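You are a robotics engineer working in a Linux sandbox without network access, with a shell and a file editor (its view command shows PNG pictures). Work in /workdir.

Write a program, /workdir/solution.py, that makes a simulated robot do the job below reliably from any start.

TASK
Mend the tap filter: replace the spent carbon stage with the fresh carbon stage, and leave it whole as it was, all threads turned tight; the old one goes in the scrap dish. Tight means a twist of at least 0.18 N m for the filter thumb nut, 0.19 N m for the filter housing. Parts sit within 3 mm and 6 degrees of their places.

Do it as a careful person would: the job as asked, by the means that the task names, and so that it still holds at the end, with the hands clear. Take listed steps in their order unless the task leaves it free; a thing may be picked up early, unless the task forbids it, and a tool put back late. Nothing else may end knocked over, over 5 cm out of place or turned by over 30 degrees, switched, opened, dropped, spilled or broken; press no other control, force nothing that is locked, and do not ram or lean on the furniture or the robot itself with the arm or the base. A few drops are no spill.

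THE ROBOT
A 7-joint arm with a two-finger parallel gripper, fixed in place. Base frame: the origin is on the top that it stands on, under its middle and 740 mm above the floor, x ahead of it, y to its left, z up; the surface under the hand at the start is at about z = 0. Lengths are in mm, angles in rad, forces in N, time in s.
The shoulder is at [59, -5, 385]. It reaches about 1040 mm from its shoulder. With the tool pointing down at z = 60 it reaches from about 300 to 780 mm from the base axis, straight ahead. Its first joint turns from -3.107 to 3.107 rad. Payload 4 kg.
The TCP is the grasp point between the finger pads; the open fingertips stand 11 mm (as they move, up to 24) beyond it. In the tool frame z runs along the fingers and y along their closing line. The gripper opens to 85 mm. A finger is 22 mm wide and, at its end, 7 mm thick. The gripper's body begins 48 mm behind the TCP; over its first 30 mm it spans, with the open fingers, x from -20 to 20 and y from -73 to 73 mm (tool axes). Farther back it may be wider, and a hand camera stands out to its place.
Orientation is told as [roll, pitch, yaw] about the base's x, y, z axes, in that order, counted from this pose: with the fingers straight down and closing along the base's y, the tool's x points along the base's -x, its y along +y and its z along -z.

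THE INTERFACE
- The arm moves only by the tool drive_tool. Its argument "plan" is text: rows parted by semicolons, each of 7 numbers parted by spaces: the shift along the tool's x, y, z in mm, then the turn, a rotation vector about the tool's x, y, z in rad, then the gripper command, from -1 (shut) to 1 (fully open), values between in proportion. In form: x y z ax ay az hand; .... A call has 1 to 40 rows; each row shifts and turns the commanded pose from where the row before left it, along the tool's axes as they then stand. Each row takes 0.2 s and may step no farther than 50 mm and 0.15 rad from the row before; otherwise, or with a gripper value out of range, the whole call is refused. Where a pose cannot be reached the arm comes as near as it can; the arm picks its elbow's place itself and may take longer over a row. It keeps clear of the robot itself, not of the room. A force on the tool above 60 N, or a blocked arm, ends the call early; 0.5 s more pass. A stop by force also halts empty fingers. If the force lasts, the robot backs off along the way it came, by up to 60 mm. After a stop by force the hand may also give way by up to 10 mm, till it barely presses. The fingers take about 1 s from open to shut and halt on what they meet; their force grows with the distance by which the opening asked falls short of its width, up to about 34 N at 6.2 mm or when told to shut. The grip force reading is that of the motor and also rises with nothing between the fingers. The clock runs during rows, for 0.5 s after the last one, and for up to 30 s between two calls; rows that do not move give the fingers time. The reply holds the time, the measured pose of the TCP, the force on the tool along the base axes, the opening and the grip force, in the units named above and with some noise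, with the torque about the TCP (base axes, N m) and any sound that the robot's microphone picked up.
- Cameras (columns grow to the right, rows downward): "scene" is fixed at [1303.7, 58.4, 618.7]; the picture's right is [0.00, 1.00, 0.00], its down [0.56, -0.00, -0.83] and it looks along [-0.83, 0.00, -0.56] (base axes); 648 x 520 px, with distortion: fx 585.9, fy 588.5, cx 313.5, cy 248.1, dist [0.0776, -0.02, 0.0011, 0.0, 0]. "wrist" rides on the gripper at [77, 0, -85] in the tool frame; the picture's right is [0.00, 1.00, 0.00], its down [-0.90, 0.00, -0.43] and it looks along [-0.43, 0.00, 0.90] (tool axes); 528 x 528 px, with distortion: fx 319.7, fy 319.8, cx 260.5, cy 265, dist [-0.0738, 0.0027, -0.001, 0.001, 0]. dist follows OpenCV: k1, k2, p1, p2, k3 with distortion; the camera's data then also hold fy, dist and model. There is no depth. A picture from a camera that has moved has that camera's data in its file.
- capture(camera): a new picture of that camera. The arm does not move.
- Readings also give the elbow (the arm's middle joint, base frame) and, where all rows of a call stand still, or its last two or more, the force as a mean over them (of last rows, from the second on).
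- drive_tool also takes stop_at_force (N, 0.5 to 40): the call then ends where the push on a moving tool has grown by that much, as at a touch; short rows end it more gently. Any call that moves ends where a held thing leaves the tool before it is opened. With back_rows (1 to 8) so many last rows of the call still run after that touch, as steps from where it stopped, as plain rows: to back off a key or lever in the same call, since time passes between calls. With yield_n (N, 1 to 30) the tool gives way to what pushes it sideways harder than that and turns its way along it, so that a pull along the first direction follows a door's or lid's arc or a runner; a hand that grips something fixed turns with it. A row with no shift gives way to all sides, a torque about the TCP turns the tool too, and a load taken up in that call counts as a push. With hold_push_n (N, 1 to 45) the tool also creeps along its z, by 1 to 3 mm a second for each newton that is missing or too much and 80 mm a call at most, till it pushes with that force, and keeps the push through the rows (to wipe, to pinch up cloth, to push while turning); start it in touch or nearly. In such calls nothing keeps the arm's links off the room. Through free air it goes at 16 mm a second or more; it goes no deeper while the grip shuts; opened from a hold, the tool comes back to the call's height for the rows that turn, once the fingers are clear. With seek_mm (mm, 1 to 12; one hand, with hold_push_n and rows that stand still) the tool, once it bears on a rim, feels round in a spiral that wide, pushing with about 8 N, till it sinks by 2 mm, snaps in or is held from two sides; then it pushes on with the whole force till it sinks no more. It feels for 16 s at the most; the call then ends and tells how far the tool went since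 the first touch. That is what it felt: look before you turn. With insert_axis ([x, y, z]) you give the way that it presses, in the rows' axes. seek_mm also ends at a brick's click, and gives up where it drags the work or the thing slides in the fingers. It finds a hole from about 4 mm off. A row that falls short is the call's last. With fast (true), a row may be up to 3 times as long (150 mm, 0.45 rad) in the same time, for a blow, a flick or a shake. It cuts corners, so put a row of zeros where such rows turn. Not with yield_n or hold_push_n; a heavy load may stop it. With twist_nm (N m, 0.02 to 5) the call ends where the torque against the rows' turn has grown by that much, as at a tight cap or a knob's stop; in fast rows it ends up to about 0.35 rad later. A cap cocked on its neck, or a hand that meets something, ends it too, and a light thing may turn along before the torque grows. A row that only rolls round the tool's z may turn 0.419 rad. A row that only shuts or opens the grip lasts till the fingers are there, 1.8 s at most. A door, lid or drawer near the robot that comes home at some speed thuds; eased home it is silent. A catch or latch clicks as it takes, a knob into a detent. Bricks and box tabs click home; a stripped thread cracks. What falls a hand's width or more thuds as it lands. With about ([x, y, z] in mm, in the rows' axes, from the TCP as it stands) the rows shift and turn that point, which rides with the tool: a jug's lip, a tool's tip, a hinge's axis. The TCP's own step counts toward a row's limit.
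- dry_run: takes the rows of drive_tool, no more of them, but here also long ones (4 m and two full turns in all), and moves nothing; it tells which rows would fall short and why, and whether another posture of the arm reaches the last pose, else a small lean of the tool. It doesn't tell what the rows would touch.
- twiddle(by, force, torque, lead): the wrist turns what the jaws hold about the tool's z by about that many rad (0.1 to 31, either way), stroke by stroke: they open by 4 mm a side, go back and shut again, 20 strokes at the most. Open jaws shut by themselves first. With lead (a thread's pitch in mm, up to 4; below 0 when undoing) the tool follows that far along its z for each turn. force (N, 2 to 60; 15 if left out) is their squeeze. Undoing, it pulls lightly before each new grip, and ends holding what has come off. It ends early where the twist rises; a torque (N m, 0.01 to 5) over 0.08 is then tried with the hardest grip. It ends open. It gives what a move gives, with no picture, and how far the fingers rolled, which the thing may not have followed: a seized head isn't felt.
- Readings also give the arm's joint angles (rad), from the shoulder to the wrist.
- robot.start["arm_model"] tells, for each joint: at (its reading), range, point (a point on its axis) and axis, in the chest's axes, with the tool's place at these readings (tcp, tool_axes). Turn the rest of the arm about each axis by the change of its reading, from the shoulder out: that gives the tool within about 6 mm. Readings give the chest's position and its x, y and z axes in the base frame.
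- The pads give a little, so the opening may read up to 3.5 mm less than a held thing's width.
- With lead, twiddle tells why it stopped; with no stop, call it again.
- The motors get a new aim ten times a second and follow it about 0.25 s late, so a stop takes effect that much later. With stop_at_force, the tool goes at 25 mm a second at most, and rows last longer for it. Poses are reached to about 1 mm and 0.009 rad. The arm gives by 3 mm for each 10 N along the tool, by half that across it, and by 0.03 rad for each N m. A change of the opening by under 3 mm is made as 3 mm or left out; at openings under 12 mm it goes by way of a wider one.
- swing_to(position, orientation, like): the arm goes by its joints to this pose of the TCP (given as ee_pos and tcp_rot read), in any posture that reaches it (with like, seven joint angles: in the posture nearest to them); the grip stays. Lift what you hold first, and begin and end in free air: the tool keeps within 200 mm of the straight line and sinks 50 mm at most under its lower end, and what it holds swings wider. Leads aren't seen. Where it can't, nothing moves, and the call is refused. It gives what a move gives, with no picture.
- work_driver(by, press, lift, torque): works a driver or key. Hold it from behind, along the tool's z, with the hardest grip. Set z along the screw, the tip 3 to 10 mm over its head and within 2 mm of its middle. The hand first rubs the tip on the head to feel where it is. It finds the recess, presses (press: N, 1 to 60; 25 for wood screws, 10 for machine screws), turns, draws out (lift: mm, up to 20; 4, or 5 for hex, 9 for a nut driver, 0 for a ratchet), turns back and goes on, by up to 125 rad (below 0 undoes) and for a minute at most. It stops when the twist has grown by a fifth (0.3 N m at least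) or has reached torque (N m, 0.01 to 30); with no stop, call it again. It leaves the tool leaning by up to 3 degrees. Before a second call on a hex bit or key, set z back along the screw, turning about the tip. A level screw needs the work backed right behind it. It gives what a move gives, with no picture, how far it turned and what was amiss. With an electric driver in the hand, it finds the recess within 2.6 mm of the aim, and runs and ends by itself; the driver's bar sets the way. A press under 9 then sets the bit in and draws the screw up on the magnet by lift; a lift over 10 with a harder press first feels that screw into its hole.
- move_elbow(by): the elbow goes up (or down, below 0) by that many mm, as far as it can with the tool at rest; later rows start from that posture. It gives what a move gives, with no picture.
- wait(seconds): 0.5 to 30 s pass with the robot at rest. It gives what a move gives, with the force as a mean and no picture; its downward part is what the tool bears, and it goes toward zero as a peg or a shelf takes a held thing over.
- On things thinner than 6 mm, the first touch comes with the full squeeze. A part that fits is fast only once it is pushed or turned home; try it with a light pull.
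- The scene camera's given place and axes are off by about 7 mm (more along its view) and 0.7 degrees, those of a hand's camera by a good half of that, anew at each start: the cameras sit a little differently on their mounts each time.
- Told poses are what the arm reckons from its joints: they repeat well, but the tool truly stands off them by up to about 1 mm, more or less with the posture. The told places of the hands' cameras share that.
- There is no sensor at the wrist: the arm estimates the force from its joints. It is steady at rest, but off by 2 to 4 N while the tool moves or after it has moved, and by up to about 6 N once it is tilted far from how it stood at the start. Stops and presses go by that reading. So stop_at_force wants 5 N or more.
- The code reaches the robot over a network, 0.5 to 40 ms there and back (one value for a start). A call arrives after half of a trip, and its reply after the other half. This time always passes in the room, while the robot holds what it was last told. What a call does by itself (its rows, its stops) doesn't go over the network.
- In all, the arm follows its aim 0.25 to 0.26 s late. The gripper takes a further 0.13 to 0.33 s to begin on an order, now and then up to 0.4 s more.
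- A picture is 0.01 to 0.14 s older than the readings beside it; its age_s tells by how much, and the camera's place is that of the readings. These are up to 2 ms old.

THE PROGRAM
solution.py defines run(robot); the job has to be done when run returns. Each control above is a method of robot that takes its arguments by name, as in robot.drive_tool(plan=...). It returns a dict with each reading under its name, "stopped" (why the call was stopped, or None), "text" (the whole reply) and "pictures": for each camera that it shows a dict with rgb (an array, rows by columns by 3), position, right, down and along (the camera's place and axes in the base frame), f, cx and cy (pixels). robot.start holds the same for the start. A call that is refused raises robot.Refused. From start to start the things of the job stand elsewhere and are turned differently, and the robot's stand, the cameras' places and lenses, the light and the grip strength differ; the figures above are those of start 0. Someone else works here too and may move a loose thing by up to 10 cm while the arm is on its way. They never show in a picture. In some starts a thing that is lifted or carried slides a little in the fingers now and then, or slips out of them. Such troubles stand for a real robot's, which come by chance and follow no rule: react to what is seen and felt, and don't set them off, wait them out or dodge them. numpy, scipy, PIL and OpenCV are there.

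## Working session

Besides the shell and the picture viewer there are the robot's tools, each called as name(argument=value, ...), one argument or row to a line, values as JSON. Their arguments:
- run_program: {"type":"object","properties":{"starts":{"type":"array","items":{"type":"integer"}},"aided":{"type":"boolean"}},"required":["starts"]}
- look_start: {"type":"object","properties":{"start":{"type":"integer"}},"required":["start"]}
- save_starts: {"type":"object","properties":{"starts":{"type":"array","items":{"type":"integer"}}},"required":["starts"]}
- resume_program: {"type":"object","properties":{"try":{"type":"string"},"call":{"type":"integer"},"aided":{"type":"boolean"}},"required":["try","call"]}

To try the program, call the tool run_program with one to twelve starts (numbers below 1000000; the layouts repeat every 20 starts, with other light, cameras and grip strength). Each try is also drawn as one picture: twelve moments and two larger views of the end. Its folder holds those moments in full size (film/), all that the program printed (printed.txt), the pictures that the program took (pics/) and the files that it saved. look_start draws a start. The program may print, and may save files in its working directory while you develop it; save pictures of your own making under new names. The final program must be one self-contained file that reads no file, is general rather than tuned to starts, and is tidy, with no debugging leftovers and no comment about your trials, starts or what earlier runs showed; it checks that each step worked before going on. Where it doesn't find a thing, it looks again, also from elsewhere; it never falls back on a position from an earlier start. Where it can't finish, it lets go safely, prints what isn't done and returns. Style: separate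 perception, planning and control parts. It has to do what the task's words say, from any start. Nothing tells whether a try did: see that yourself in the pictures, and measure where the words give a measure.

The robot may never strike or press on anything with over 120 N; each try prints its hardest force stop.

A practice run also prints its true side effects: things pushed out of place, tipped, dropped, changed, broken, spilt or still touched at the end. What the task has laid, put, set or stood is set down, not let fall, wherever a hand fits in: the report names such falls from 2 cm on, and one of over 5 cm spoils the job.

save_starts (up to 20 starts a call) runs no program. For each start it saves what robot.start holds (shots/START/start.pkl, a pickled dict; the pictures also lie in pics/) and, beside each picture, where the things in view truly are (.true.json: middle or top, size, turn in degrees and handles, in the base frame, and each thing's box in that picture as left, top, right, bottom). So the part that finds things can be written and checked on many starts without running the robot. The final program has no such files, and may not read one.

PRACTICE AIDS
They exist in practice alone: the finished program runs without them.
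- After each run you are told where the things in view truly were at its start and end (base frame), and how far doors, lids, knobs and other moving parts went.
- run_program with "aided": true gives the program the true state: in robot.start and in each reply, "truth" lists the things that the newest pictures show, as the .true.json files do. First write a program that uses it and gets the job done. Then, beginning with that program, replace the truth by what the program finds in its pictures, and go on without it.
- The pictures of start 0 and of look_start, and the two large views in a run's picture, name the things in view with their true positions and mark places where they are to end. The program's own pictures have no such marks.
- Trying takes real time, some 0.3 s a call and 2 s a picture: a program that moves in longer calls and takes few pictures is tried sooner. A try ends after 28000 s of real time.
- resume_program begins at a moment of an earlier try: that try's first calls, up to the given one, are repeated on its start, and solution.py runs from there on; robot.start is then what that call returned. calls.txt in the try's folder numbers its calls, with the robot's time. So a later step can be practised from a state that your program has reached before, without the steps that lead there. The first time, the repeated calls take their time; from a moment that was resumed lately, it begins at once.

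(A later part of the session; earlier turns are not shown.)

```bash
cd /workdir && cat dev/src/c_view.py dev/src/d_find.py
```

```text
# ----------------------------------------------------------------------------
# Perception
# ----------------------------------------------------------------------------

EDGE_STRENGTH = 0.05


def camera_frame(picture):
    return Frame(np.array(picture["position"], float),
                 np.array([picture["right"], picture["down"], picture["along"]], float).T)


class View:
    """One picture, with its camera's geometry and its colours relative to the table."""

    def __init__(self, picture, told=None, mount=None, tool=None, gap=None):
        self.told = told or camera_frame(picture)
        self.mount = np.zeros(6) if mount is None else mount
        self.tool, self.gap = tool, gap
        self.focal = np.array([picture["f"], picture.get("fy", picture["f"])], float)
        self.centre = np.array([picture["cx"], picture["cy"]], float)
        self.distortion = np.array(picture.get("dist", np.zeros(5)), float)
        rgb = np.asarray(picture["rgb"], np.float32)
        self.size = np.array(rgb.shape[1::-1])
        self.smooth = cv2.GaussianBlur(rgb, (0, 0), 0.8)
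        self.colour = self._colours()

    def camera(self, mount=None):
        """The camera's frame: the told one, shifted and turned by the mounting error."""
        mount = self.mount if mount is None else mount
        return self.told.carry(Frame(mount[:3], turn(mount[3:])))

    def project(self, points, mount=None):
        local = self.camera(mount).to_local(points)
        flat = np.clip(local[..., :2] / np.maximum(local[..., 2:], 1.0), -1.6, 1.6)
        x, y = flat[..., 0], flat[..., 1]
        k1, k2, p1, p2, k3 = self.distortion
        r2 = x * x + y * y
        radial = 1 + r2 * (k1 + r2 * (k2 + r2 * k3))
        bent = np.stack([x * radial + 2 * p1 * x * y + p2 * (r2 + 2 * x * x),
                         y * radial + p1 * (r2 + 2 * y * y) + 2 * p2 * x * y], -1)
        return bent * self.focal + self.centre

    def scale_at(self, point):
        """Pixels to the millimetre at that point."""
        return self.focal[0] / max(self.camera().to_local(point)[2], 1.0)

    def shows(self, points, margin=3):
        """Which points lie in the picture and are not behind the gripper."""
        pixels = self.project(points)
        shown = np.all((pixels >= margin) & (pixels < self.size - margin), axis=-1)
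        if self.tool is None:
            return shown
        eye = self.tool.to_local(self.camera().origin)
        way = self.tool.to_local(points[shown]) - eye
        way[np.abs(way) < 1e-6] = 1e-6
        hidden = np.zeros(len(way), bool)
        for low, high in np.array([PALM_BOX, *finger_boxes(self.gap)]):
            a, b = (low - 1 - eye) / way, (high + 1 - eye) / way
            enter, leave = np.minimum(a, b).max(-1), np.maximum(a, b).min(-1)
            hidden |= (enter < leave) & (enter < 1) & (leave > 0)
        shown[shown] = ~hidden
        return shown

    def sees(self, colour, points):
        """Which of the points show that colour."""
        pixels = np.clip(np.rint(self.project(points)).astype(int), 0, self.size - 1)
        found = self.colour[pixels[..., 1], pixels[..., 0]]
        low, high = np.array(colour, np.float32).T
        return np.all((found >= low) & (found <= high), axis=-1)

    def _colours(self):
        """Red over green, blue over green and brightness, as logarithms counted from the wood's."""
        log = np.log(cv2.GaussianBlur(self.smooth, (0, 0), 0.9) + 4)
        colour = np.dstack([log[..., 0] - log[..., 1], log[..., 2] - log[..., 1], log.mean(-1)])
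        sample = colour[::5, ::5].reshape(-1, 3)
        sample = sample[(sample[:, 0] > 0) & (sample[:, 1] < -0.1) & (sample[:, 2] > 3.8)]
        if len(sample) < 100:
            return colour - np.array(USUAL_WOOD, np.float32)
        # Wood is the yellowest large surface: walls and floor are redder.
        yellowness = -sample[:, 1] - 0.5 * sample[:, 0]
        wood = np.median(sample[yellowness >= np.percentile(yellowness, 70)], axis=0)
        for _ in range(4):
            near = np.linalg.norm(sample[:, :2] - wood[:2], axis=1) < 0.04
            wood = np.median(sample[near], axis=0) if near.any() else wood
        return colour - wood


def behind(points, eye, bodies):
    """Which points are hidden from the eye by the bodies, each a (shape, pose)."""
    steps = np.arange(1.0, 130.0, 2.5)[:, None, None]
    samples = points + steps * unit(eye - points)
    hidden = np.zeros(len(points), bool)
    for shape, pose in bodies:
        local = pose.to_local(samples)
        radius, z = np.hypot(local[..., 0], local[..., 1]), local[..., 2]
        for r, low, high in shape.solids:
            hidden |= ((radius < r - 0.3) & (z > low + 0.2) & (z < high - 0.2)).any(0)
    return hidden


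def outline(view, shape, pose, others=()):
    """Visible points on the shape's edges (in its own frame) and their normals in the picture."""
    eye = view.camera().origin
    points, tangents = [], []
    for radius, z in shape.rings:
        points.append(circle(radius, z, int(np.clip(3 * radius, 20, 90))))
        tangents.append(np.cross(UP, points[-1]) / radius)
    x, y, _ = pose.to_local(eye)
    for radius, low, high in shape.walls:
        if math.hypot(x, y) > 2 * radius:
            z = np.arange(low + 2, high - 1, 2.5)
            for side in (-1, 1):
                angle = math.atan2(y, x) + side * math.acos(radius / math.hypot(x, y))
                points.append(radius * heading(angle) + z[:, None] * UP)
                tangents.append(np.tile(UP, (len(z), 1)))
    points, tangents = np.vstack(points), np.vstack(tangents)
    world = pose.to_world(points)
    keep = view.shows(world, margin=6) & ~behind(world, eye, [(shape, pose), *others])
    along = unit(view.project(pose.to_world(points + 0.2 * tangents)) - view.project(world) + 1e-9)
    return points[keep], np.column_stack([-along[keep, 1], along[keep, 0]])


def find_edges(view, pixels, normals, reach):
    """For each pixel: the offset of the best colour edge along its normal, and the edge's strength."""
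    step = 0.5
    offsets = np.arange(-reach - 1.5, reach + 1.51, step)
    profile = 0
    for aside in (-1.2, 0.0, 1.2):
        start = pixels + aside * np.column_stack([normals[:, 1], -normals[:, 0]])
        grid = (start[:, None] + offsets[:, None] * normals[:, None]).astype(np.float32)
        profile = profile + cv2.remap(view.smooth, grid[..., 0], grid[..., 1], cv2.INTER_CUBIC,
                                      borderMode=cv2.BORDER_REPLICATE) / 3
    level = profile.mean(axis=(1, 2))[:, None] + 40
    strength = np.linalg.norm(profile[:, 2:] - profile[:, :-2], axis=-1) / level
    before, here, after = strength[:, :-2], strength[:, 1:-1], strength[:, 2:]
    offsets = offsets[2:-2]
    worth = np.where((here >= before) & (here > after), here, 0) * np.exp(-0.5 * (offsets / reach) ** 2)
    rows, best = np.arange(len(pixels)), worth.argmax(1)
    a, b, c = before[rows, best], here[rows, best], after[rows, best]
    fine = np.clip(0.5 * (a - c) / np.minimum(a - 2 * b + c, -1e-6), -0.5, 0.5)
    return offsets[best] + fine * step, np.where(worth[rows, best] > 0, b, 0)


@dataclass
class Fit:
    pose: Frame
    support: float      # share of the outline that lies on edges of the pictures
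    mount: np.ndarray


def fit_shape(views, shape, pose, spread, axes=np.eye(3), others=(), mount_spread=None,
              reaches=(4.0, 2.5, 1.5, 1.5)):
    """Pull the shape's outline onto the pictures' edges.

    spread tells how far the pose may be off: three shifts and three turns along the
    given axes, 0 where it is fixed. With mount_spread the hand camera's mounting
    error is fitted too.
    """
    spread = np.concatenate([spread, np.zeros(6) if mount_spread is None else mount_spread])
    free = np.flatnonzero(spread)
    mount = views[0].mount.copy()

    def unpack(values):
        change = np.zeros(12)
        change[free] = values * spread[free]
        moved = Frame(pose.origin + axes @ change[:3], turn(axes @ change[3:6]) @ pose.axes)
        return moved, None if mount_spread is None else mount + change[6:]

    def misses(values, marks):
        moved, fitted = unpack(values)
        return np.concatenate([((view.project(moved.to_world(points), fitted) - goals) * normals).sum(1)
                               for view, points, normals, goals in marks])

    values, support = np.zeros(len(free)), 0.0
    for reach in reaches:
        moved, fitted = unpack(values)
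        marks, strengths = [], []
        for view in views:
            points, normals = outline(view, shape, moved, others)
            if len(points):
                pixels = view.project(moved.to_world(points), fitted)
                offsets, strength = find_edges(view, pixels, normals, reach)
                marks.append((view, points, normals, pixels + offsets[:, None] * normals))
                strengths.append(strength)
        if sum(map(len, strengths)) < 15:
            return Fit(pose, 0.0, mount)
        strength = np.concatenate(strengths)
        weight = strength ** 2 / (strength ** 2 + EDGE_STRENGTH ** 2)

        def residuals(trial):
            miss = misses(trial, marks) / (0.3 * reach)
            return np.concatenate([np.sqrt(weight * np.log1p(miss ** 2)) * np.sign(miss), trial])

        values = least_squares(residuals, values, max_nfev=15).x
        support = float(np.mean((np.abs(misses(values, marks)) < 1.0) & (strength > EDGE_STRENGTH / 2)))
    moved, fitted = unpack(values)
    return Fit(moved, support, mount if fitted is None else fitted)


CELL = 4.0
GRID_X, GRID_Y = np.meshgrid(np.arange(-500, 960, CELL), np.arange(-900, 900, CELL), indexing="ij")
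GRID_RANGE = np.hypot(GRID_X - SHOULDER[0], GRID_Y)
WORK_ZONE = (GRID_RANGE > 170) & (GRID_RANGE < 900)


def cell_place(index, z=0.0):
    return np.array([GRID_X[tuple(index)], GRID_Y[tuple(index)], z])


def cell_of(points):
    index = np.rint((np.asarray(points)[..., :2] - (GRID_X[0, 0], GRID_Y[0, 0])) / CELL).astype(int)
    index = np.clip(index, 0, np.array(GRID_X.shape) - 1)
    return index[..., 0], index[..., 1]


def blur(grid, width):
    return cv2.GaussianBlur(grid.astype(np.float32), (0, 0), width / CELL)


def from_above(view, z, *colours):
    """Maps of the level z: which cells the view shows, and which of them in each colour."""
    points = np.dstack([GRID_X, GRID_Y, np.full(GRID_X.shape, z)])
    shown = WORK_ZONE.copy()
    shown[shown] = view.shows(points[shown])
    maps = [shown]
    for colour in colours:
        maps.append(shown.copy())
        maps[-1][shown] = view.sees(colour, points[shown])
    return maps


def colour_share(view, colour, points):
    points = points[view.shows(points)]
    return float(view.sees(colour, points).mean()) if len(points) >= 6 else 0.0


def likeness(view, part, fit):
    """How well both the outline and the colour agree with the part, from 0 to 1."""
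    patch = fit.pose.to_world(circle(*part.patch, 24))
    return fit.support * min(1.0, colour_share(view, part.colour, patch) / 0.7)


def on_wood(view, place, radius):
    """Whether bare table surrounds the place, as it doesn't with a drawing on the leaflet."""
    around = np.vstack([circle(radius + extra, 0, 36) for extra in (20, 35, 50)])
    return colour_share(view, WOOD, around + at_height(place, 0)) > 0.3


def colour_spots(view, part, z, count=4):
    """The places on the level z where the part's colour gathers in a spot of about its size."""
    _, coloured = from_above(view, z, part.colour)
    size = min(part.shape.radius, 26)
    contrast = blur(coloured, 0.6 * size) - blur(coloured, 1.5 * size)
    peaks = np.argwhere((contrast == ndimage.maximum_filter(contrast, 7)) & (contrast > 0.15))
    peaks = sorted(peaks, key=lambda index: -contrast[tuple(index)])
    places = [cell_place(index, z) for index in peaks]
    return [place for place in places if on_wood(view, place, part.shape.radius)][:count]


def fit_standing(view, part, pose, others=(), reaches=(8, 4, 2.5, 1.5, 1.5)):
    """Fit a part that keeps its height and its tilt; a lying one may also have turned."""
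    spread = [5, 5, 0, 0, 0, 0.3 if pose.tilt > 0.3 else 0]
    return fit_shape([view], part.shape, pose, spread, others=others, reaches=reaches)


def sightings(view, part, may_lie=True):
    """Poses on the table in which the view may show the part, the likeliest first: (likeness, pose)."""
    patch_z = part.patch[1]
    guesses = [Frame.along(at_height(place, 0)) for place in colour_spots(view, part, patch_z)]
    if may_lie:
        centre_z = patch_z if part is HOUSING else part.shape.height / 2
        for place in colour_spots(view, part, part.shape.radius - 1, count=2):
            for axis in circle(1, 0, 16 if part is HOUSING else 10):
                guesses.append(Frame.along(place - centre_z * axis, axis))
    fits = [fit_standing(view, part, guess, reaches=(8, 4, 2, 1.5)) for guess in guesses]
    return sorted(((likeness(view, part, fit), fit.pose) for fit in fits), key=lambda item: -item[0])


def fit_foot(view, foot, others, reaches=(6, 3, 2, 1.5)):
    return fit_shape([view], FOOT, foot, [5, 5, 0, 0, 0, 0], others=others, reaches=reaches)


def find_foot(view, foot):
    """The best fit of the foot within a hand's width of where it was."""
    shifts = [(x, y, 0) for x in range(-120, 121, 20) for y in range(-120, 121, 20) if math.hypot(x, y) < 125]
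    fits = [fit_foot(view, foot.shifted(shift), [(CORE, foot.shifted(shift))], (14, 7, 3, 1.5)) for shift in shifts]
    return max(fits, key=lambda fit: fit.support)


def find_dish(views):
    """The dish's frame, x along its long side, or None."""
    shown, teal, wood = np.sum([from_above(view, DISH_RIM - 5, TEAL, WOOD) for view in views], axis=0)
    evidence = ((teal - wood) / np.maximum(shown, 1)).astype(np.float32)
    x, y = np.mgrid[-22:23, -22:23] * CELL
    best_score, best = 0.35, None
    for angle in np.arange(0, math.pi, math.radians(5)):
        along, across = x * math.cos(angle) + y * math.sin(angle), y * math.cos(angle) - x * math.sin(angle)
        inside = (np.abs(along) < DISH_HALF_SIZE[0]) & (np.abs(across) < DISH_HALF_SIZE[1])
        score = cv2.filter2D(evidence, -1, inside.astype(np.float32) / inside.sum())
        index = np.unravel_index(score.argmax(), score.shape)
        if score[index] > best_score and on_wood(views[-1], cell_place(index), max(DISH_HALF_SIZE) + 10):
            best_score, best = score[index], Frame(cell_place(index), turn(angle * UP))
    return best


def find_spout(views, centre):
    """The foot's frame, turned so that its pipes lie on what stands out from the wood in the views."""
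    pipes = np.vstack([dots_along(SPOUT, 4), dots_along(INLET, 3)])
    feet = [Frame(centre, turn(angle * UP)) for angle in np.arange(0, math.tau, math.radians(2))]
    points = np.array([foot.to_world(pipes) for foot in feet])
    total, count = np.zeros(points.shape[:2]), np.zeros(points.shape[:2])
    for view in views:
        grain = view.colour - cv2.medianBlur(view.colour, 5)
        grain = np.linalg.norm(view.colour - cv2.GaussianBlur(view.colour, (0, 0), 6) + grain, axis=-1)
        grain = cv2.GaussianBlur(np.minimum(grain, 0.2), (0, 0), 1.5)
        grain -= cv2.GaussianBlur(grain, (0, 0), 10)
        pixels = view.project(points).astype(np.float32)
        shown = view.shows(points)
        total += cv2.remap(grain, pixels[..., 0], pixels[..., 1], cv2.INTER_LINEAR) * shown
        count += shown
    return feet[int(np.argmax((total / np.maximum(count, 1)).mean(axis=1)))]


def calibrate(views, pose):
    """Fit the closed filter and the hand camera's mounting error to views from all sides."""
    return fit_shape(views, CLOSED_FILTER.shape, pose, [5, 5, 0, 0, 0, 0],
                     mount_spread=[3, 3, 4, 0.008, 0.008, 0], reaches=(14, 10, 6, 4, 2.5, 1.5, 1.5))


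def fit_on_axis(view, part, pose, others):
    """Fit the height of a part whose axis is known, as that of one on its thread is."""
    return fit_shape([view], part.shape, pose, [0, 1, 3, 0, 0, 0], axes=view.tool.axes, others=others,
                     reaches=(8, 4, 2.5, 1.5, 1.5))


def fit_held(view, part, hold):
    """The pose of a gripped part in the tool's frame, and whether it has slid from hold.

    A slide toward the camera hardly shows, so only a clear one is fitted in full.
    """
    def refit(guess, spread, reaches):
        return fit_shape([view], part.shape, view.tool.carry(guess), spread, axes=view.tool.axes, reaches=reaches)

    fit = refit(hold, [3, 1, 0, 0, 0, 0], (5, 2.5, 1.5, 1.5))
    if fit.support > 0.5 and np.linalg.norm(view.tool.to_local(fit.pose.origin) - hold.origin) < 1.2:
        return Fit(hold, fit.support, fit.mount), False
    guesses = [hold.turned([0, pitch, 0], np.array([0, 0, 12.0])).shifted([x, 0, z])
               for x in (-4, 0, 4) for z in (0, 4, 9) for pitch in (-0.2, 0, 0.2)]
    fit = max((refit(guess, [2.5, 0.3, 2.5, 0, 0.08, 0], (8, 4, 2.5, 1.5)) for guess in guesses),
              key=lambda fit: fit.support)
    return Fit(view.tool.relate(fit.pose), fit.support, fit.mount), True
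```

```bash
cd /workdir && cat dev/src/e_plan.py; cat dev/z_dev.py; cat dev/lg.sh
```

```text
# ----------------------------------------------------------------------------
# Planning
# ----------------------------------------------------------------------------

ROLL_LIMIT = 2.2
LEAN_LIMIT = 0.9
CROSSING_LEVEL = 138


def bearing(place):
    return math.atan2(place[1] - SHOULDER[1], place[0] - SHOULDER[0])


def tool_pose(place, roll, lean=(0.0, 0.0, 0.0)):
    """The tool pointing down, but for the lean. At roll 0 the wrist joint is in the middle of its range."""
    yaw = roll + bearing(place) - math.pi
    return Frame(np.array(place, float), turn(lean) @ turn(yaw * UP) @ POINTING_DOWN)


def lean_of(tool):
    return Rotation.from_matrix(turn_between(-UP, tool.axis)).as_rotvec()


def roll_of(tool):
    x = turn(-lean_of(tool)) @ tool.axes[:, 0]
    return wrap(math.atan2(x[1], x[0]) - bearing(tool.origin))


def in_reach(tool):
    wrist = tool.origin - WRIST_BEHIND_TCP * tool.axis
    return np.linalg.norm(wrist - SHOULDER) < WRIST_REACH and apart(wrist, SHOULDER) > 190


def brought_in_reach(tool):
    """The same place, with the tool leaning outward as far as that takes."""
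    outward = np.cross(heading(bearing(tool.origin)), UP)
    leaning = (tool.turned(angle * outward, tool.origin) for angle in np.arange(0, 0.8, 0.02))
    return next((pose for pose in leaning if in_reach(pose)), tool)


def path_between(start, goal, step, turn_step=0.12):
    """Poses from start to goal, along which the wrist never rolls through its end stop."""
    ends = np.array([[*tool.origin, roll_of(tool), *lean_of(tool)] for tool in (start, goal)])
    change = ends[1] - ends[0]
    sweep = abs(change[3] + bearing(goal.origin) - bearing(start.origin)) + np.linalg.norm(change[4:])
    count = max(1, math.ceil(np.linalg.norm(change[:3]) / step), math.ceil(sweep / turn_step))
    return [tool_pose(row[:3], row[3], row[4:]) for row in np.linspace(*ends, count + 1)[1:]]


@lru_cache(maxsize=None)
def hand_points(gap):
    """Points on the surface of the hand, in the tool's frame."""
    points = []
    for low, high in (PALM_BOX, *WRIST_BOXES, *finger_boxes(gap)):
        ticks = [np.linspace(a, b, math.ceil((b - a) / (12 if b - a < 200 else 30)) + 1) for a, b in zip(low, high)]
        box = np.stack(np.meshgrid(*ticks), -1).reshape(-1, 3)
        points.append(box[(np.isclose(box, low) | np.isclose(box, high)).any(axis=1)])
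    return np.vstack(points)


def columns_along(points, radius):
    """Upright columns (x, y, radius, top) that cover a tube through the points."""
    return [(x, y, radius, z + radius) for x, y, z in points]


class Bench:
    """What is known of the table and of where the things are."""

    def __init__(self):
        self.foot = None
        self.dish = None
        self.poses = {}
        self.blocked = []
        self.seen = np.zeros(GRID_X.shape, bool)
        self.wood = np.zeros(GRID_X.shape, bool)
        self.table = np.zeros(GRID_X.shape, bool)
        self.terrain = np.zeros(GRID_X.shape)

    def seated(self, part):
        return Frame.along(at_height(self.foot.origin, part.seat))

    def on_rod(self, part):
        return part in self.poses and apart(self.poses[part].origin, self.foot.origin) < 10

    def move_foot(self, centre):
        shift = at_height(centre, 0) - self.foot.origin
        for part in [part for part in self.poses if self.on_rod(part)]:
            self.poses[part] = self.poses[part].shifted(shift)
        self.foot = self.foot.shifted(shift)

    def resting_places(self, part):
        """Poses, other than on the table, in which a part that was dropped may stand."""
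        below = [pose.origin[2] + other.shape.height for other, pose in self.poses.items()
                 if self.on_rod(other) and other is not part]
        level = part.seat if part is HOUSING else max(below, default=MINERAL_TOP)
        if part.thread is not None:
            level += part.thread.rise(part.thread.turn)
        return [Frame.along(at_height(self.foot.origin, level))]

    def has_room(self, part, pose):
        """Whether the part could rest so on the table without cutting into the foot or another part."""
        def middle(of, at):
            return at.to_world(of.shape.height / 2 * UP)

        taken = [(self.foot.origin, FOOT.radius)]
        taken += [(middle(other, at), other.shape.radius) for other, at in self.poses.items() if other is not part]
        return all(apart(middle(part, pose), place) > radius + 6 for place, radius in taken)

    def bodies(self, without=None):
        """The shapes that can hide something from a camera, each with its pose."""
        return [(CORE, self.foot)] + [(part.shape, pose) for part, pose in self.poses.items() if part is not without]

    def columns(self, without=None):
        """The things as upright columns: rows of x, y, radius, top."""
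        x, y, _ = self.foot.origin
        columns = [(x, y, 64, 23), (x, y, 36, 32), (x, y, 24, MINERAL_TOP), (x, y, 5, ROD_TOP)]
        for pipe in (SPOUT, INLET):
            columns += columns_along(self.foot.to_world(dots_along(pipe, 9)), 6)
        if self.dish is not None:
            a, b = np.array(DISH_HALF_SIZE) - 5
            rim = [(a, b), (-a, b), (-a, -b), (a, -b), (a, b)]
            columns += columns_along(self.dish.to_world(dots_along([(*c, DISH_RIM - 5) for c in rim], 9)), 5)
        for part, pose in self.poses.items():
            if part is not without:
                radius, height = part.shape.radius, part.shape.height
                if pose.tilt < 0.2:
                    columns.append((*pose.origin[:2], radius, pose.origin[2] + height))
                else:
                    columns += columns_along(dots_along(pose.to_world([0 * UP, height * UP]), 15), radius)
        return np.array(columns + [(x, y, 30, 30) for x, y, _ in self.blocked])

    def distance_to_things(self, without=None):
        distance = np.full(GRID_X.shape, np.inf)
        for x, y, radius, _ in self.columns(without):
            distance = np.minimum(distance, np.hypot(GRID_X - x, GRID_Y - y) - radius)
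        return distance

    def map_table(self, views):
        """Extend the map of bare table. All else counts as a steep slope, like the leaflet's face."""
        for view in views:
            seen, wood = from_above(view, 0, WOOD)
            self.seen |= seen
            self.wood |= wood
        level = (blur(self.wood, 6) > 0.5) | (self.distance_to_things() < 15)
        if self.dish is not None:
            level |= np.hypot(GRID_X - self.dish.origin[0], GRID_Y - self.dish.origin[1]) < 70
        regions, _ = ndimage.label(ndimage.binary_closing(level, iterations=3))
        self.table |= regions == regions[cell_of(self.foot.origin)]
        self.terrain = np.minimum(1.7 * CELL * ndimage.distance_transform_edt(~self.table), 270)


class Obstacles:
    """Tells how near the hand comes to the things on the bench."""

    def __init__(self, bench, without=None):
        self.columns = bench.columns(without)
        self.terrain = bench.terrain

    def _aside(self, points):
        return np.hypot(points[:, :1] - self.columns[:, 0], points[:, 1:2] - self.columns[:, 1]) - self.columns[:, 2]

    def risk(self, points, floor):
        """Infinite if the points touch something or reach the floor level; else the smaller the better."""
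        if points[:, 2].min() < floor + 1:
            return math.inf
        gaps = np.maximum(self._aside(points), points[:, 2:] - self.columns[:, 3]).min(axis=0)
        ground = self.terrain[cell_of(points)]
        slope_gap = np.min(0.5 * (points[:, 2] - ground), where=ground > 0, initial=100.0)
        if gaps.min() < 1:
            return math.inf
        return float(np.exp(-gaps / 10).sum() + 3 * math.exp(-slope_gap / 15))

    def rise_to_clear(self, points):
        """How far the points have to rise to pass over everything with room to spare."""
        tops = np.where(self._aside(points) < 25, self.columns[:, 3], 0).max(axis=1)
        tops = np.maximum(tops, self.terrain[cell_of(points)]) + 13
        return float((np.maximum(tops, CROSSING_LEVEL) - points[:, 2]).max())


def plan_crossing(obstacles, start, goal, points):
    """Way points up, across and down to the goal for a hand and load that fill these points."""
    across = [start, *path_between(start, goal, 20)]
    level = max(tool.origin[2] + obstacles.rise_to_clear(tool.to_world(points)) for tool in across)
    tops = [tool.shifted(max(0.0, level - tool.origin[2]) * UP) for tool in (start, goal)]
    return [*map(brought_in_reach, tops), goal]


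def pose_cost(obstacles, tool, gap, floor, roll):
    """How poor a pose is for the hand; roll is the wrist roll that is preferred."""
    lean = np.linalg.norm(lean_of(tool))
    if lean > LEAN_LIMIT or abs(roll_of(tool)) > ROLL_LIMIT or not in_reach(tool):
        return math.inf
    inward = max(0.0, -tool.axis @ heading(bearing(tool.origin)))
    return (obstacles.risk(tool.to_world(hand_points(round(gap))), floor)
            + 0.15 * (roll_of(tool) - roll) ** 2 + lean + 6 * inward ** 2)


def best_of(options):
    """The option with the least cost, which is its first item; None if all are impossible."""
    best = min(options, key=lambda option: option[0], default=(math.inf,))
    return best if math.isfinite(best[0]) else None


def opening_for(grip):
    return grip.width + 19


def plan_grip(bench, part, roll=0.0):
    """(cost, tool pose, grip) for taking the part across its axis, as nearly end-on as can be."""
    obstacles, pose = Obstacles(bench, without=part), bench.poses[part]
    lying = pose.tilt > 0.8
    grip = part.side_grip if lying else part.end_grip
    level_line = unit(np.cross(UP, pose.axis)) if lying else pose.axes[:, 0]
    floor = pose.to_world(part.shape.corners())[:, 2].min()
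    options = []
    for angle in (0, math.pi) if lying else np.arange(0, math.tau, math.tau / 24):
        closing = turn(angle * pose.axis) @ level_line
        for pitch in np.radians([0] if bench.on_rod(part) else [0, 12, -12, 25, -25, 45, -45, 60, -60, 90, -90]):
            z = turn(pitch * closing) @ -pose.axis
            tool = Frame(pose.to_world(grip.height * UP) - grip.depth * z,
                         np.column_stack([np.cross(closing, z), closing, z]))
            cost = pose_cost(obstacles, tool, opening_for(grip), floor, roll)
            options.append((cost + 8 * abs(pitch), tool, grip))
    return best_of(options)


def resting(part, place, axes):
    """The pose in which the part, so turned, touches the level of the place with its lowest point."""
    pose = Frame(np.zeros(3), axes)
    centre = pose.to_world(part.shape.height / 2 * UP)
    lowest = pose.to_world(part.shape.corners())[:, 2].min()
    return pose.shifted(np.asarray(place) - at_height(centre, lowest))


def plan_set_down(bench, part, hold, place, gap, roll=0.0, slants=(0.0,)):
    """(cost, tool pose) that sets the held part on the place, upright or at one of these slants."""
    obstacles, options = Obstacles(bench, without=part), []
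    outward = np.cross(heading(bearing(place)), UP)
    for angle in np.arange(0, math.tau, math.tau / 24):
        upright = turn(angle * UP)
        lean = lean_of(Frame(np.zeros(3), upright @ hold.axes.T))
        for slant in slants:
            way = -unit(lean) if np.linalg.norm(lean) > 0.6 else outward
            tool = resting(part, place, turn(slant * way) @ upright).carry(hold.inverse())
            options.append((pose_cost(obstacles, tool, gap, place[2], roll) + 6 * slant, tool))
    return best_of(options)


def plan_lay_down(bench, part, hold, place, gap):
    """(cost, tool pose) that lays the held part with its top toward the robot, handy for standing it up."""
    obstacles, options = Obstacles(bench, without=part), []
    for aside in np.arange(-1.2, 1.21, 0.3):
        axis = -heading(bearing(place) + aside)
        for spin in np.arange(0, math.tau, math.tau / 72):
            tool = resting(part, place, turn(spin * axis) @ turn_between(UP, axis)).carry(hold.inverse())
            if abs(tool.axes[2, 1]) < 0.05:
                options.append((pose_cost(obstacles, tool, gap, place[2], 0.0) + abs(aside), tool))
    return best_of(options)


def parking_places(bench, part, count=5):
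    """Places on the bare table, best first: well clear of its edges and of the other things."""
    to_edge = CELL * ndimage.distance_transform_edt(bench.table & WORK_ZONE)
    to_things = bench.distance_to_things(without=part)
    if HOUSING in bench.poses and part is not HOUSING:
        x, y, _ = bench.poses[HOUSING].origin
        to_things = np.minimum(to_things, np.hypot(GRID_X - x, GRID_Y - y) - 70)
    wanted = 150 if part is HOUSING else 100
    room = np.minimum(np.minimum(to_edge, to_things + 15), wanted)
    from_filter = np.hypot(GRID_X - bench.foot.origin[0], GRID_Y - bench.foot.origin[1])
    worth = room - 0.12 * from_filter - 0.4 * np.maximum(np.abs(GRID_RANGE - 480) - 120, 0)
    worth[(room < part.shape.radius + 25) | (GRID_RANGE < 300) | (GRID_RANGE > 680)] = -np.inf
    for _ in range(count):
        index = np.unravel_index(worth.argmax(), worth.shape)
        if np.isfinite(worth[index]):
            place = cell_place(index)
            worth[np.hypot(GRID_X - place[0], GRID_Y - place[1]) < 50] = -np.inf
            yield place




# ======== development hooks (not part of the final file) ========
import json as _json, sys as _sys, traceback as _tb, pickle as _pk, builtins as _b
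_LOG=[]; _PICS=[]; _T={}; _ST={'t':0,'n':0}
def _log(*a): _LOG.append(f"{_ST['n']:4d} {_ST['t']:6.1f} "+' '.join(str(x) for x in a))
def _r(v,n=1): return np.round(np.asarray(v,float),n).tolist()
def print(*a): _log('PRINT',*a); _b.print(f"[{_ST['n']} {_ST['t']:.0f}s]",*a)
def _who():
    f=_sys._getframe(2); out=[]
    while f and len(out)<3:
        n=f.f_code.co_name
        if n not in ('follow','w','run','_run','call','bring'): out.append(n)
        f=f.f_back
    return '<'.join(out)
class _Robot:
    def __init__(s,r): s._r=r; s.start=r.start; s.Refused=r.Refused; s.last=r.start
    def __getattr__(s,name):
        f=getattr(s._r,name)
        def call(**k):
            try: rep=f(**k)
            except s.Refused as e: _log('REFUSED',name,_who(),str(e)[:300],str(k)[:200]); raise
            _ST['n']+=1
            for t in rep.get('truth') or []: _T[t['name']]=t
            if 'ee_pos' in rep:
                s.last=rep; _ST['t']=rep['time_s']; q=rep['joint angles']
                extra=[l[:140] for l in rep['text'].split('\n') if l.startswith(('out of','sound','stopped','the tool'))]
                _log(name[:5],_who(),'p',rep['ee_pos'],'r',rep['tcp_rot'],'F',_r(rep.get('mean force',rep['ft_force'])),'tq',rep['wrist_torque'][2],'g',rep['finger_gap'],'j',_r([q[2],q[6]]),{a:b for a,b in k.items() if a not in('plan','seconds','position','orientation','like')} or '',*extra)
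            else:
                l=s.last; _PICS.append(dict(n=_ST['n'],who=_who(),cam=k.get('camera'),p=l['ee_pos'],rpy=l['tcp_rot'],gap=l['finger_gap'],truth=dict(_T))); _log('PIC',len(_PICS)-1,_who())
            return rep
        return call
_NAMES={'housing':'filter housing','thumb nut':'filter thumb nut'}
def _wrapf(name,fmt):
    f=globals()[name]
    def w(*a,**k):
        r=f(*a,**k); _log('  '+name,fmt(r,*a)); return r
    globals()[name]=w
def _wrapm(cls,name,fmt):
    f=getattr(cls,name)
    def w(s,*a,**k):
        r=f(s,*a,**k); _log('  '+name,fmt(s,r,*a)); return r
    setattr(cls,name,w)
def _tr(part):
    t=_T.get(_NAMES.get(part.name,part.name)); return '' if not t else f"T {t['centre']} tilt {t['tilt']} yaw {t['yaw']}"
def _th(part,tool):
    t=_T.get(_NAMES.get(part.name,part.name)); return '' if not t else f"TH {_r(tool.to_local(np.array(t['centre'])-part.shape.height/2*UP))}"
def _fr(f): return f'{_r(f.origin)} ax {_r(f.axis,3)}'
_wrapf('calibrate',lambda r,*a:f'{r.support:.2f} {_r(r.pose.origin)} {_r(r.mount,4)}')
_wrapf('fit_held',lambda r,v,p,h:f'{p.name} slid={r[1]} {r[0].support:.2f} {_fr(r[0].pose)} was {_r(h.origin)} {_tr(p)} {_th(p,v.tool)}')
_wrapf('find_spout',lambda r,*a:round(math.degrees(math.atan2(r.axes[1,0],r.axes[0,0]))-90)%360)
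_wrapf('find_dish',lambda r,*a:r and _r(r.origin))
_wrapm(Scout,'candidates',lambda s,r,p,v:f'{p.name} '+'; '.join(f'{l:.2f} {_fr(q)}' for l,q in r[:3])+' '+_tr(p))
_f0=fit_foot
def fit_foot(*a):
    r=_f0(*a); _ST['foot']=r.support; return r
_l0=likeness
def likeness(v,p,f):
    r=_l0(v,p,f); _ST['like']=(round(r,2),round(f.support,2)); return r
_wrapm(Scout,'track_foot',lambda s,r,*a:f"{_ST['foot']:.2f} {_r(s.bench.foot.origin)} T {_T.get('mineral stage',{}).get('centre')} {_T.get('filter foot',{}).get('yaw')}")
_wrapm(Scout,'track',lambda s,r,p,v:f"{p.name} {r} {_ST.get('like')} {_fr(s.bench.poses[p])} {_tr(p)}")
_wrapm(Worker,'comes_free',lambda s,r,p:r)
_wrapm(Worker,'bears_twist',lambda s,r:r)
_wrapm(Arm,'wind',lambda s,r,*a:r)
_wrapm(Worker,'take',lambda s,r,p:_fr(s.hold))
_wrapm(Worker,'lower_onto',lambda s,r,g,sl:f'{r} goal {_r(g.origin)} at {_r(s.arm.tool.origin)}')
_i0=Worker.__init__
def _init(s,r): _i0(s,r); _ST['w']=s
Worker.__init__=_init
_run=run
def run(robot):
    try: _run(_Robot(robot))
    except Exception: _b.print(_tb.format_exc()[-900:])
    finally:
        open('log.txt','w').write('\n'.join(_LOG)+'\n'); _json.dump(_PICS,open('log.json','w'))
        w=_ST['w']; b=w.bench; _json.dump(w.eyes.mount.tolist(),open('mount.json','w')); _json.dump([w.eyes.fixture.origin.tolist(),w.eyes.fixture.axes.tolist()],open('fixture.json','w'))
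        im=np.dstack([b.table*120+b.seen*60,b.wood*120+b.seen*60,b.seen*60]).astype(np.uint8)
        if b.foot is not None: im[b.distance_to_things()<0]=(0,0,255)
        cv2.imwrite('map.png',im[::-1,::-1])
#!/bin/bash
# lg.sh RUN FROM TO [grep]
awk -v a=$2 -v b=$3 '$1>=a && $1<=b' /workdir/runs/$1/log.txt | grep -E "${4:-.}" | sed -e 's/, /,/g; s/  */ /g; s/<pick//; s/drive //' | cut -c1-${W:-190}
```

```bash
cd /workdir && ls runs | tail -12; for s in 0 9 10 11 2; do echo == $s; grep -E "wind|bears_twist|PRINT" runs/016_start$s/log.txt | sed -e 's/, /,/g; s/  */ /g' | awk '{ if ($3=="drive") {for(i=1;i<=NF;i++) if($i=="tq") printf "%s ", $(i+1)} else if ($3=="twidd") {for(i=1;i<=NF;i++) if($i=="tq"||$i=="F") printf "%s ", $(i+1)} else print $0 }' | cut -c1-200; done
```

```text
013_start0
014_start0
015_start0
015_start10
015_start11
015_start9
016_start0
016_start1
016_start10
016_start11
016_start2
016_start9
== 0
[-1.0,0.1,0.8] -0.12 -0.01  403 598.0 wind (14.486,False)
[0.4,-1.5,0.9] -0.02 0.12  412 672.7 wind (16.232,False)
[-0.7,-1.1,0.2] 0.1 0.0  421 709.9 wind (4.346,True)
0.37 0.39 0.34 0.27  432 718.4 bears_twist True
 463 754.5 PRINT Housing: it has slid in the fingers.
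[-0.6,-1.0,-0.0] 0.06 0.02  503 862.1 wind (9.774,True)
0.53 0.65 0.54 0.57  514 871.6 bears_twist True
 520 877.4 PRINT The filter is mended.
== 9
[0.2,0.3,0.1] -0.23 -0.07  411 625.2 wind (14.137,False)
[0.0,0.7,1.3] 0.03 -0.1  420 701.0 wind (15.882,False)
[1.1,-0.1,0.7] 0.06 -0.18  429 738.7 wind (4.887,True)
0.16 0.33 0.3 0.36 0.28  441 749.0 bears_twist True
[0.6,0.1,1.2] -0.05 0.01  473 845.9 wind (9.425,True)
0.13 0.27 0.47 0.7  484 855.1 bears_twist True
 490 861.0 PRINT The filter is mended.
== 10
 361 485.3 PRINT Sediment stage: stopped in row 5: the held thing left the tool; the commanded pose is now the measured one.
[-0.5,-0.3,0.8] 0.11 0.06  440 643.3 wind (14.661,False)
[-0.8,-0.5,0.8] 0.07 0.11  449 718.5 wind (16.232,False)
[-0.5,-0.4,0.4] 0.12 0.01  458 745.1 wind (3.019,True)
0.52 0.48 0.29 0.37  469 753.9 bears_twist True
[-0.7,-0.2,0.4] 0.07 0.07  501 854.5 wind (8.43,True)
0.47 0.81 0.94 0.83  512 863.7 bears_twist True
 518 869.6 PRINT The filter is mended.
== 11
[-0.6,1.7,-0.7] -0.07 -0.09  395 592.6 wind (14.137,False)
[-1.2,3.1,-0.3] 0.13 -0.13  404 667.6 wind (15.708,False)
[-0.8,2.3,-0.8] -0.17 0.03  413 704.0 wind (4.259,True)
0.31 0.39 0.45 0.46  424 712.5 bears_twist True
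[0.1,2.2,-1.6] -0.01 -0.06  456 809.9 wind (8.796,True)
0.2 0.16 0.65 0.47  467 819.2 bears_twist True
 473 825.2 PRINT The filter is mended.
== 2
[-1.0,-0.4,-1.0] -0.1 -0.1  398 612.8 wind (14.661,False)
[0.3,0.8,-0.4] -0.02 0.0  407 688.3 wind (16.232,False)
[-0.2,0.4,-0.7] -0.06 0.02  416 726.1 wind (4.451,True)
0.44 0.49 0.37 0.33  427 735.3 bears_twist True
[0.9,-0.2,-1.0] -0.01 -0.08  459 834.4 wind (9.058,True)
0.31 0.31 0.35 0.56  470 844.2 bears_twist True
 476 850.2 PRINT The filter is mended.
```

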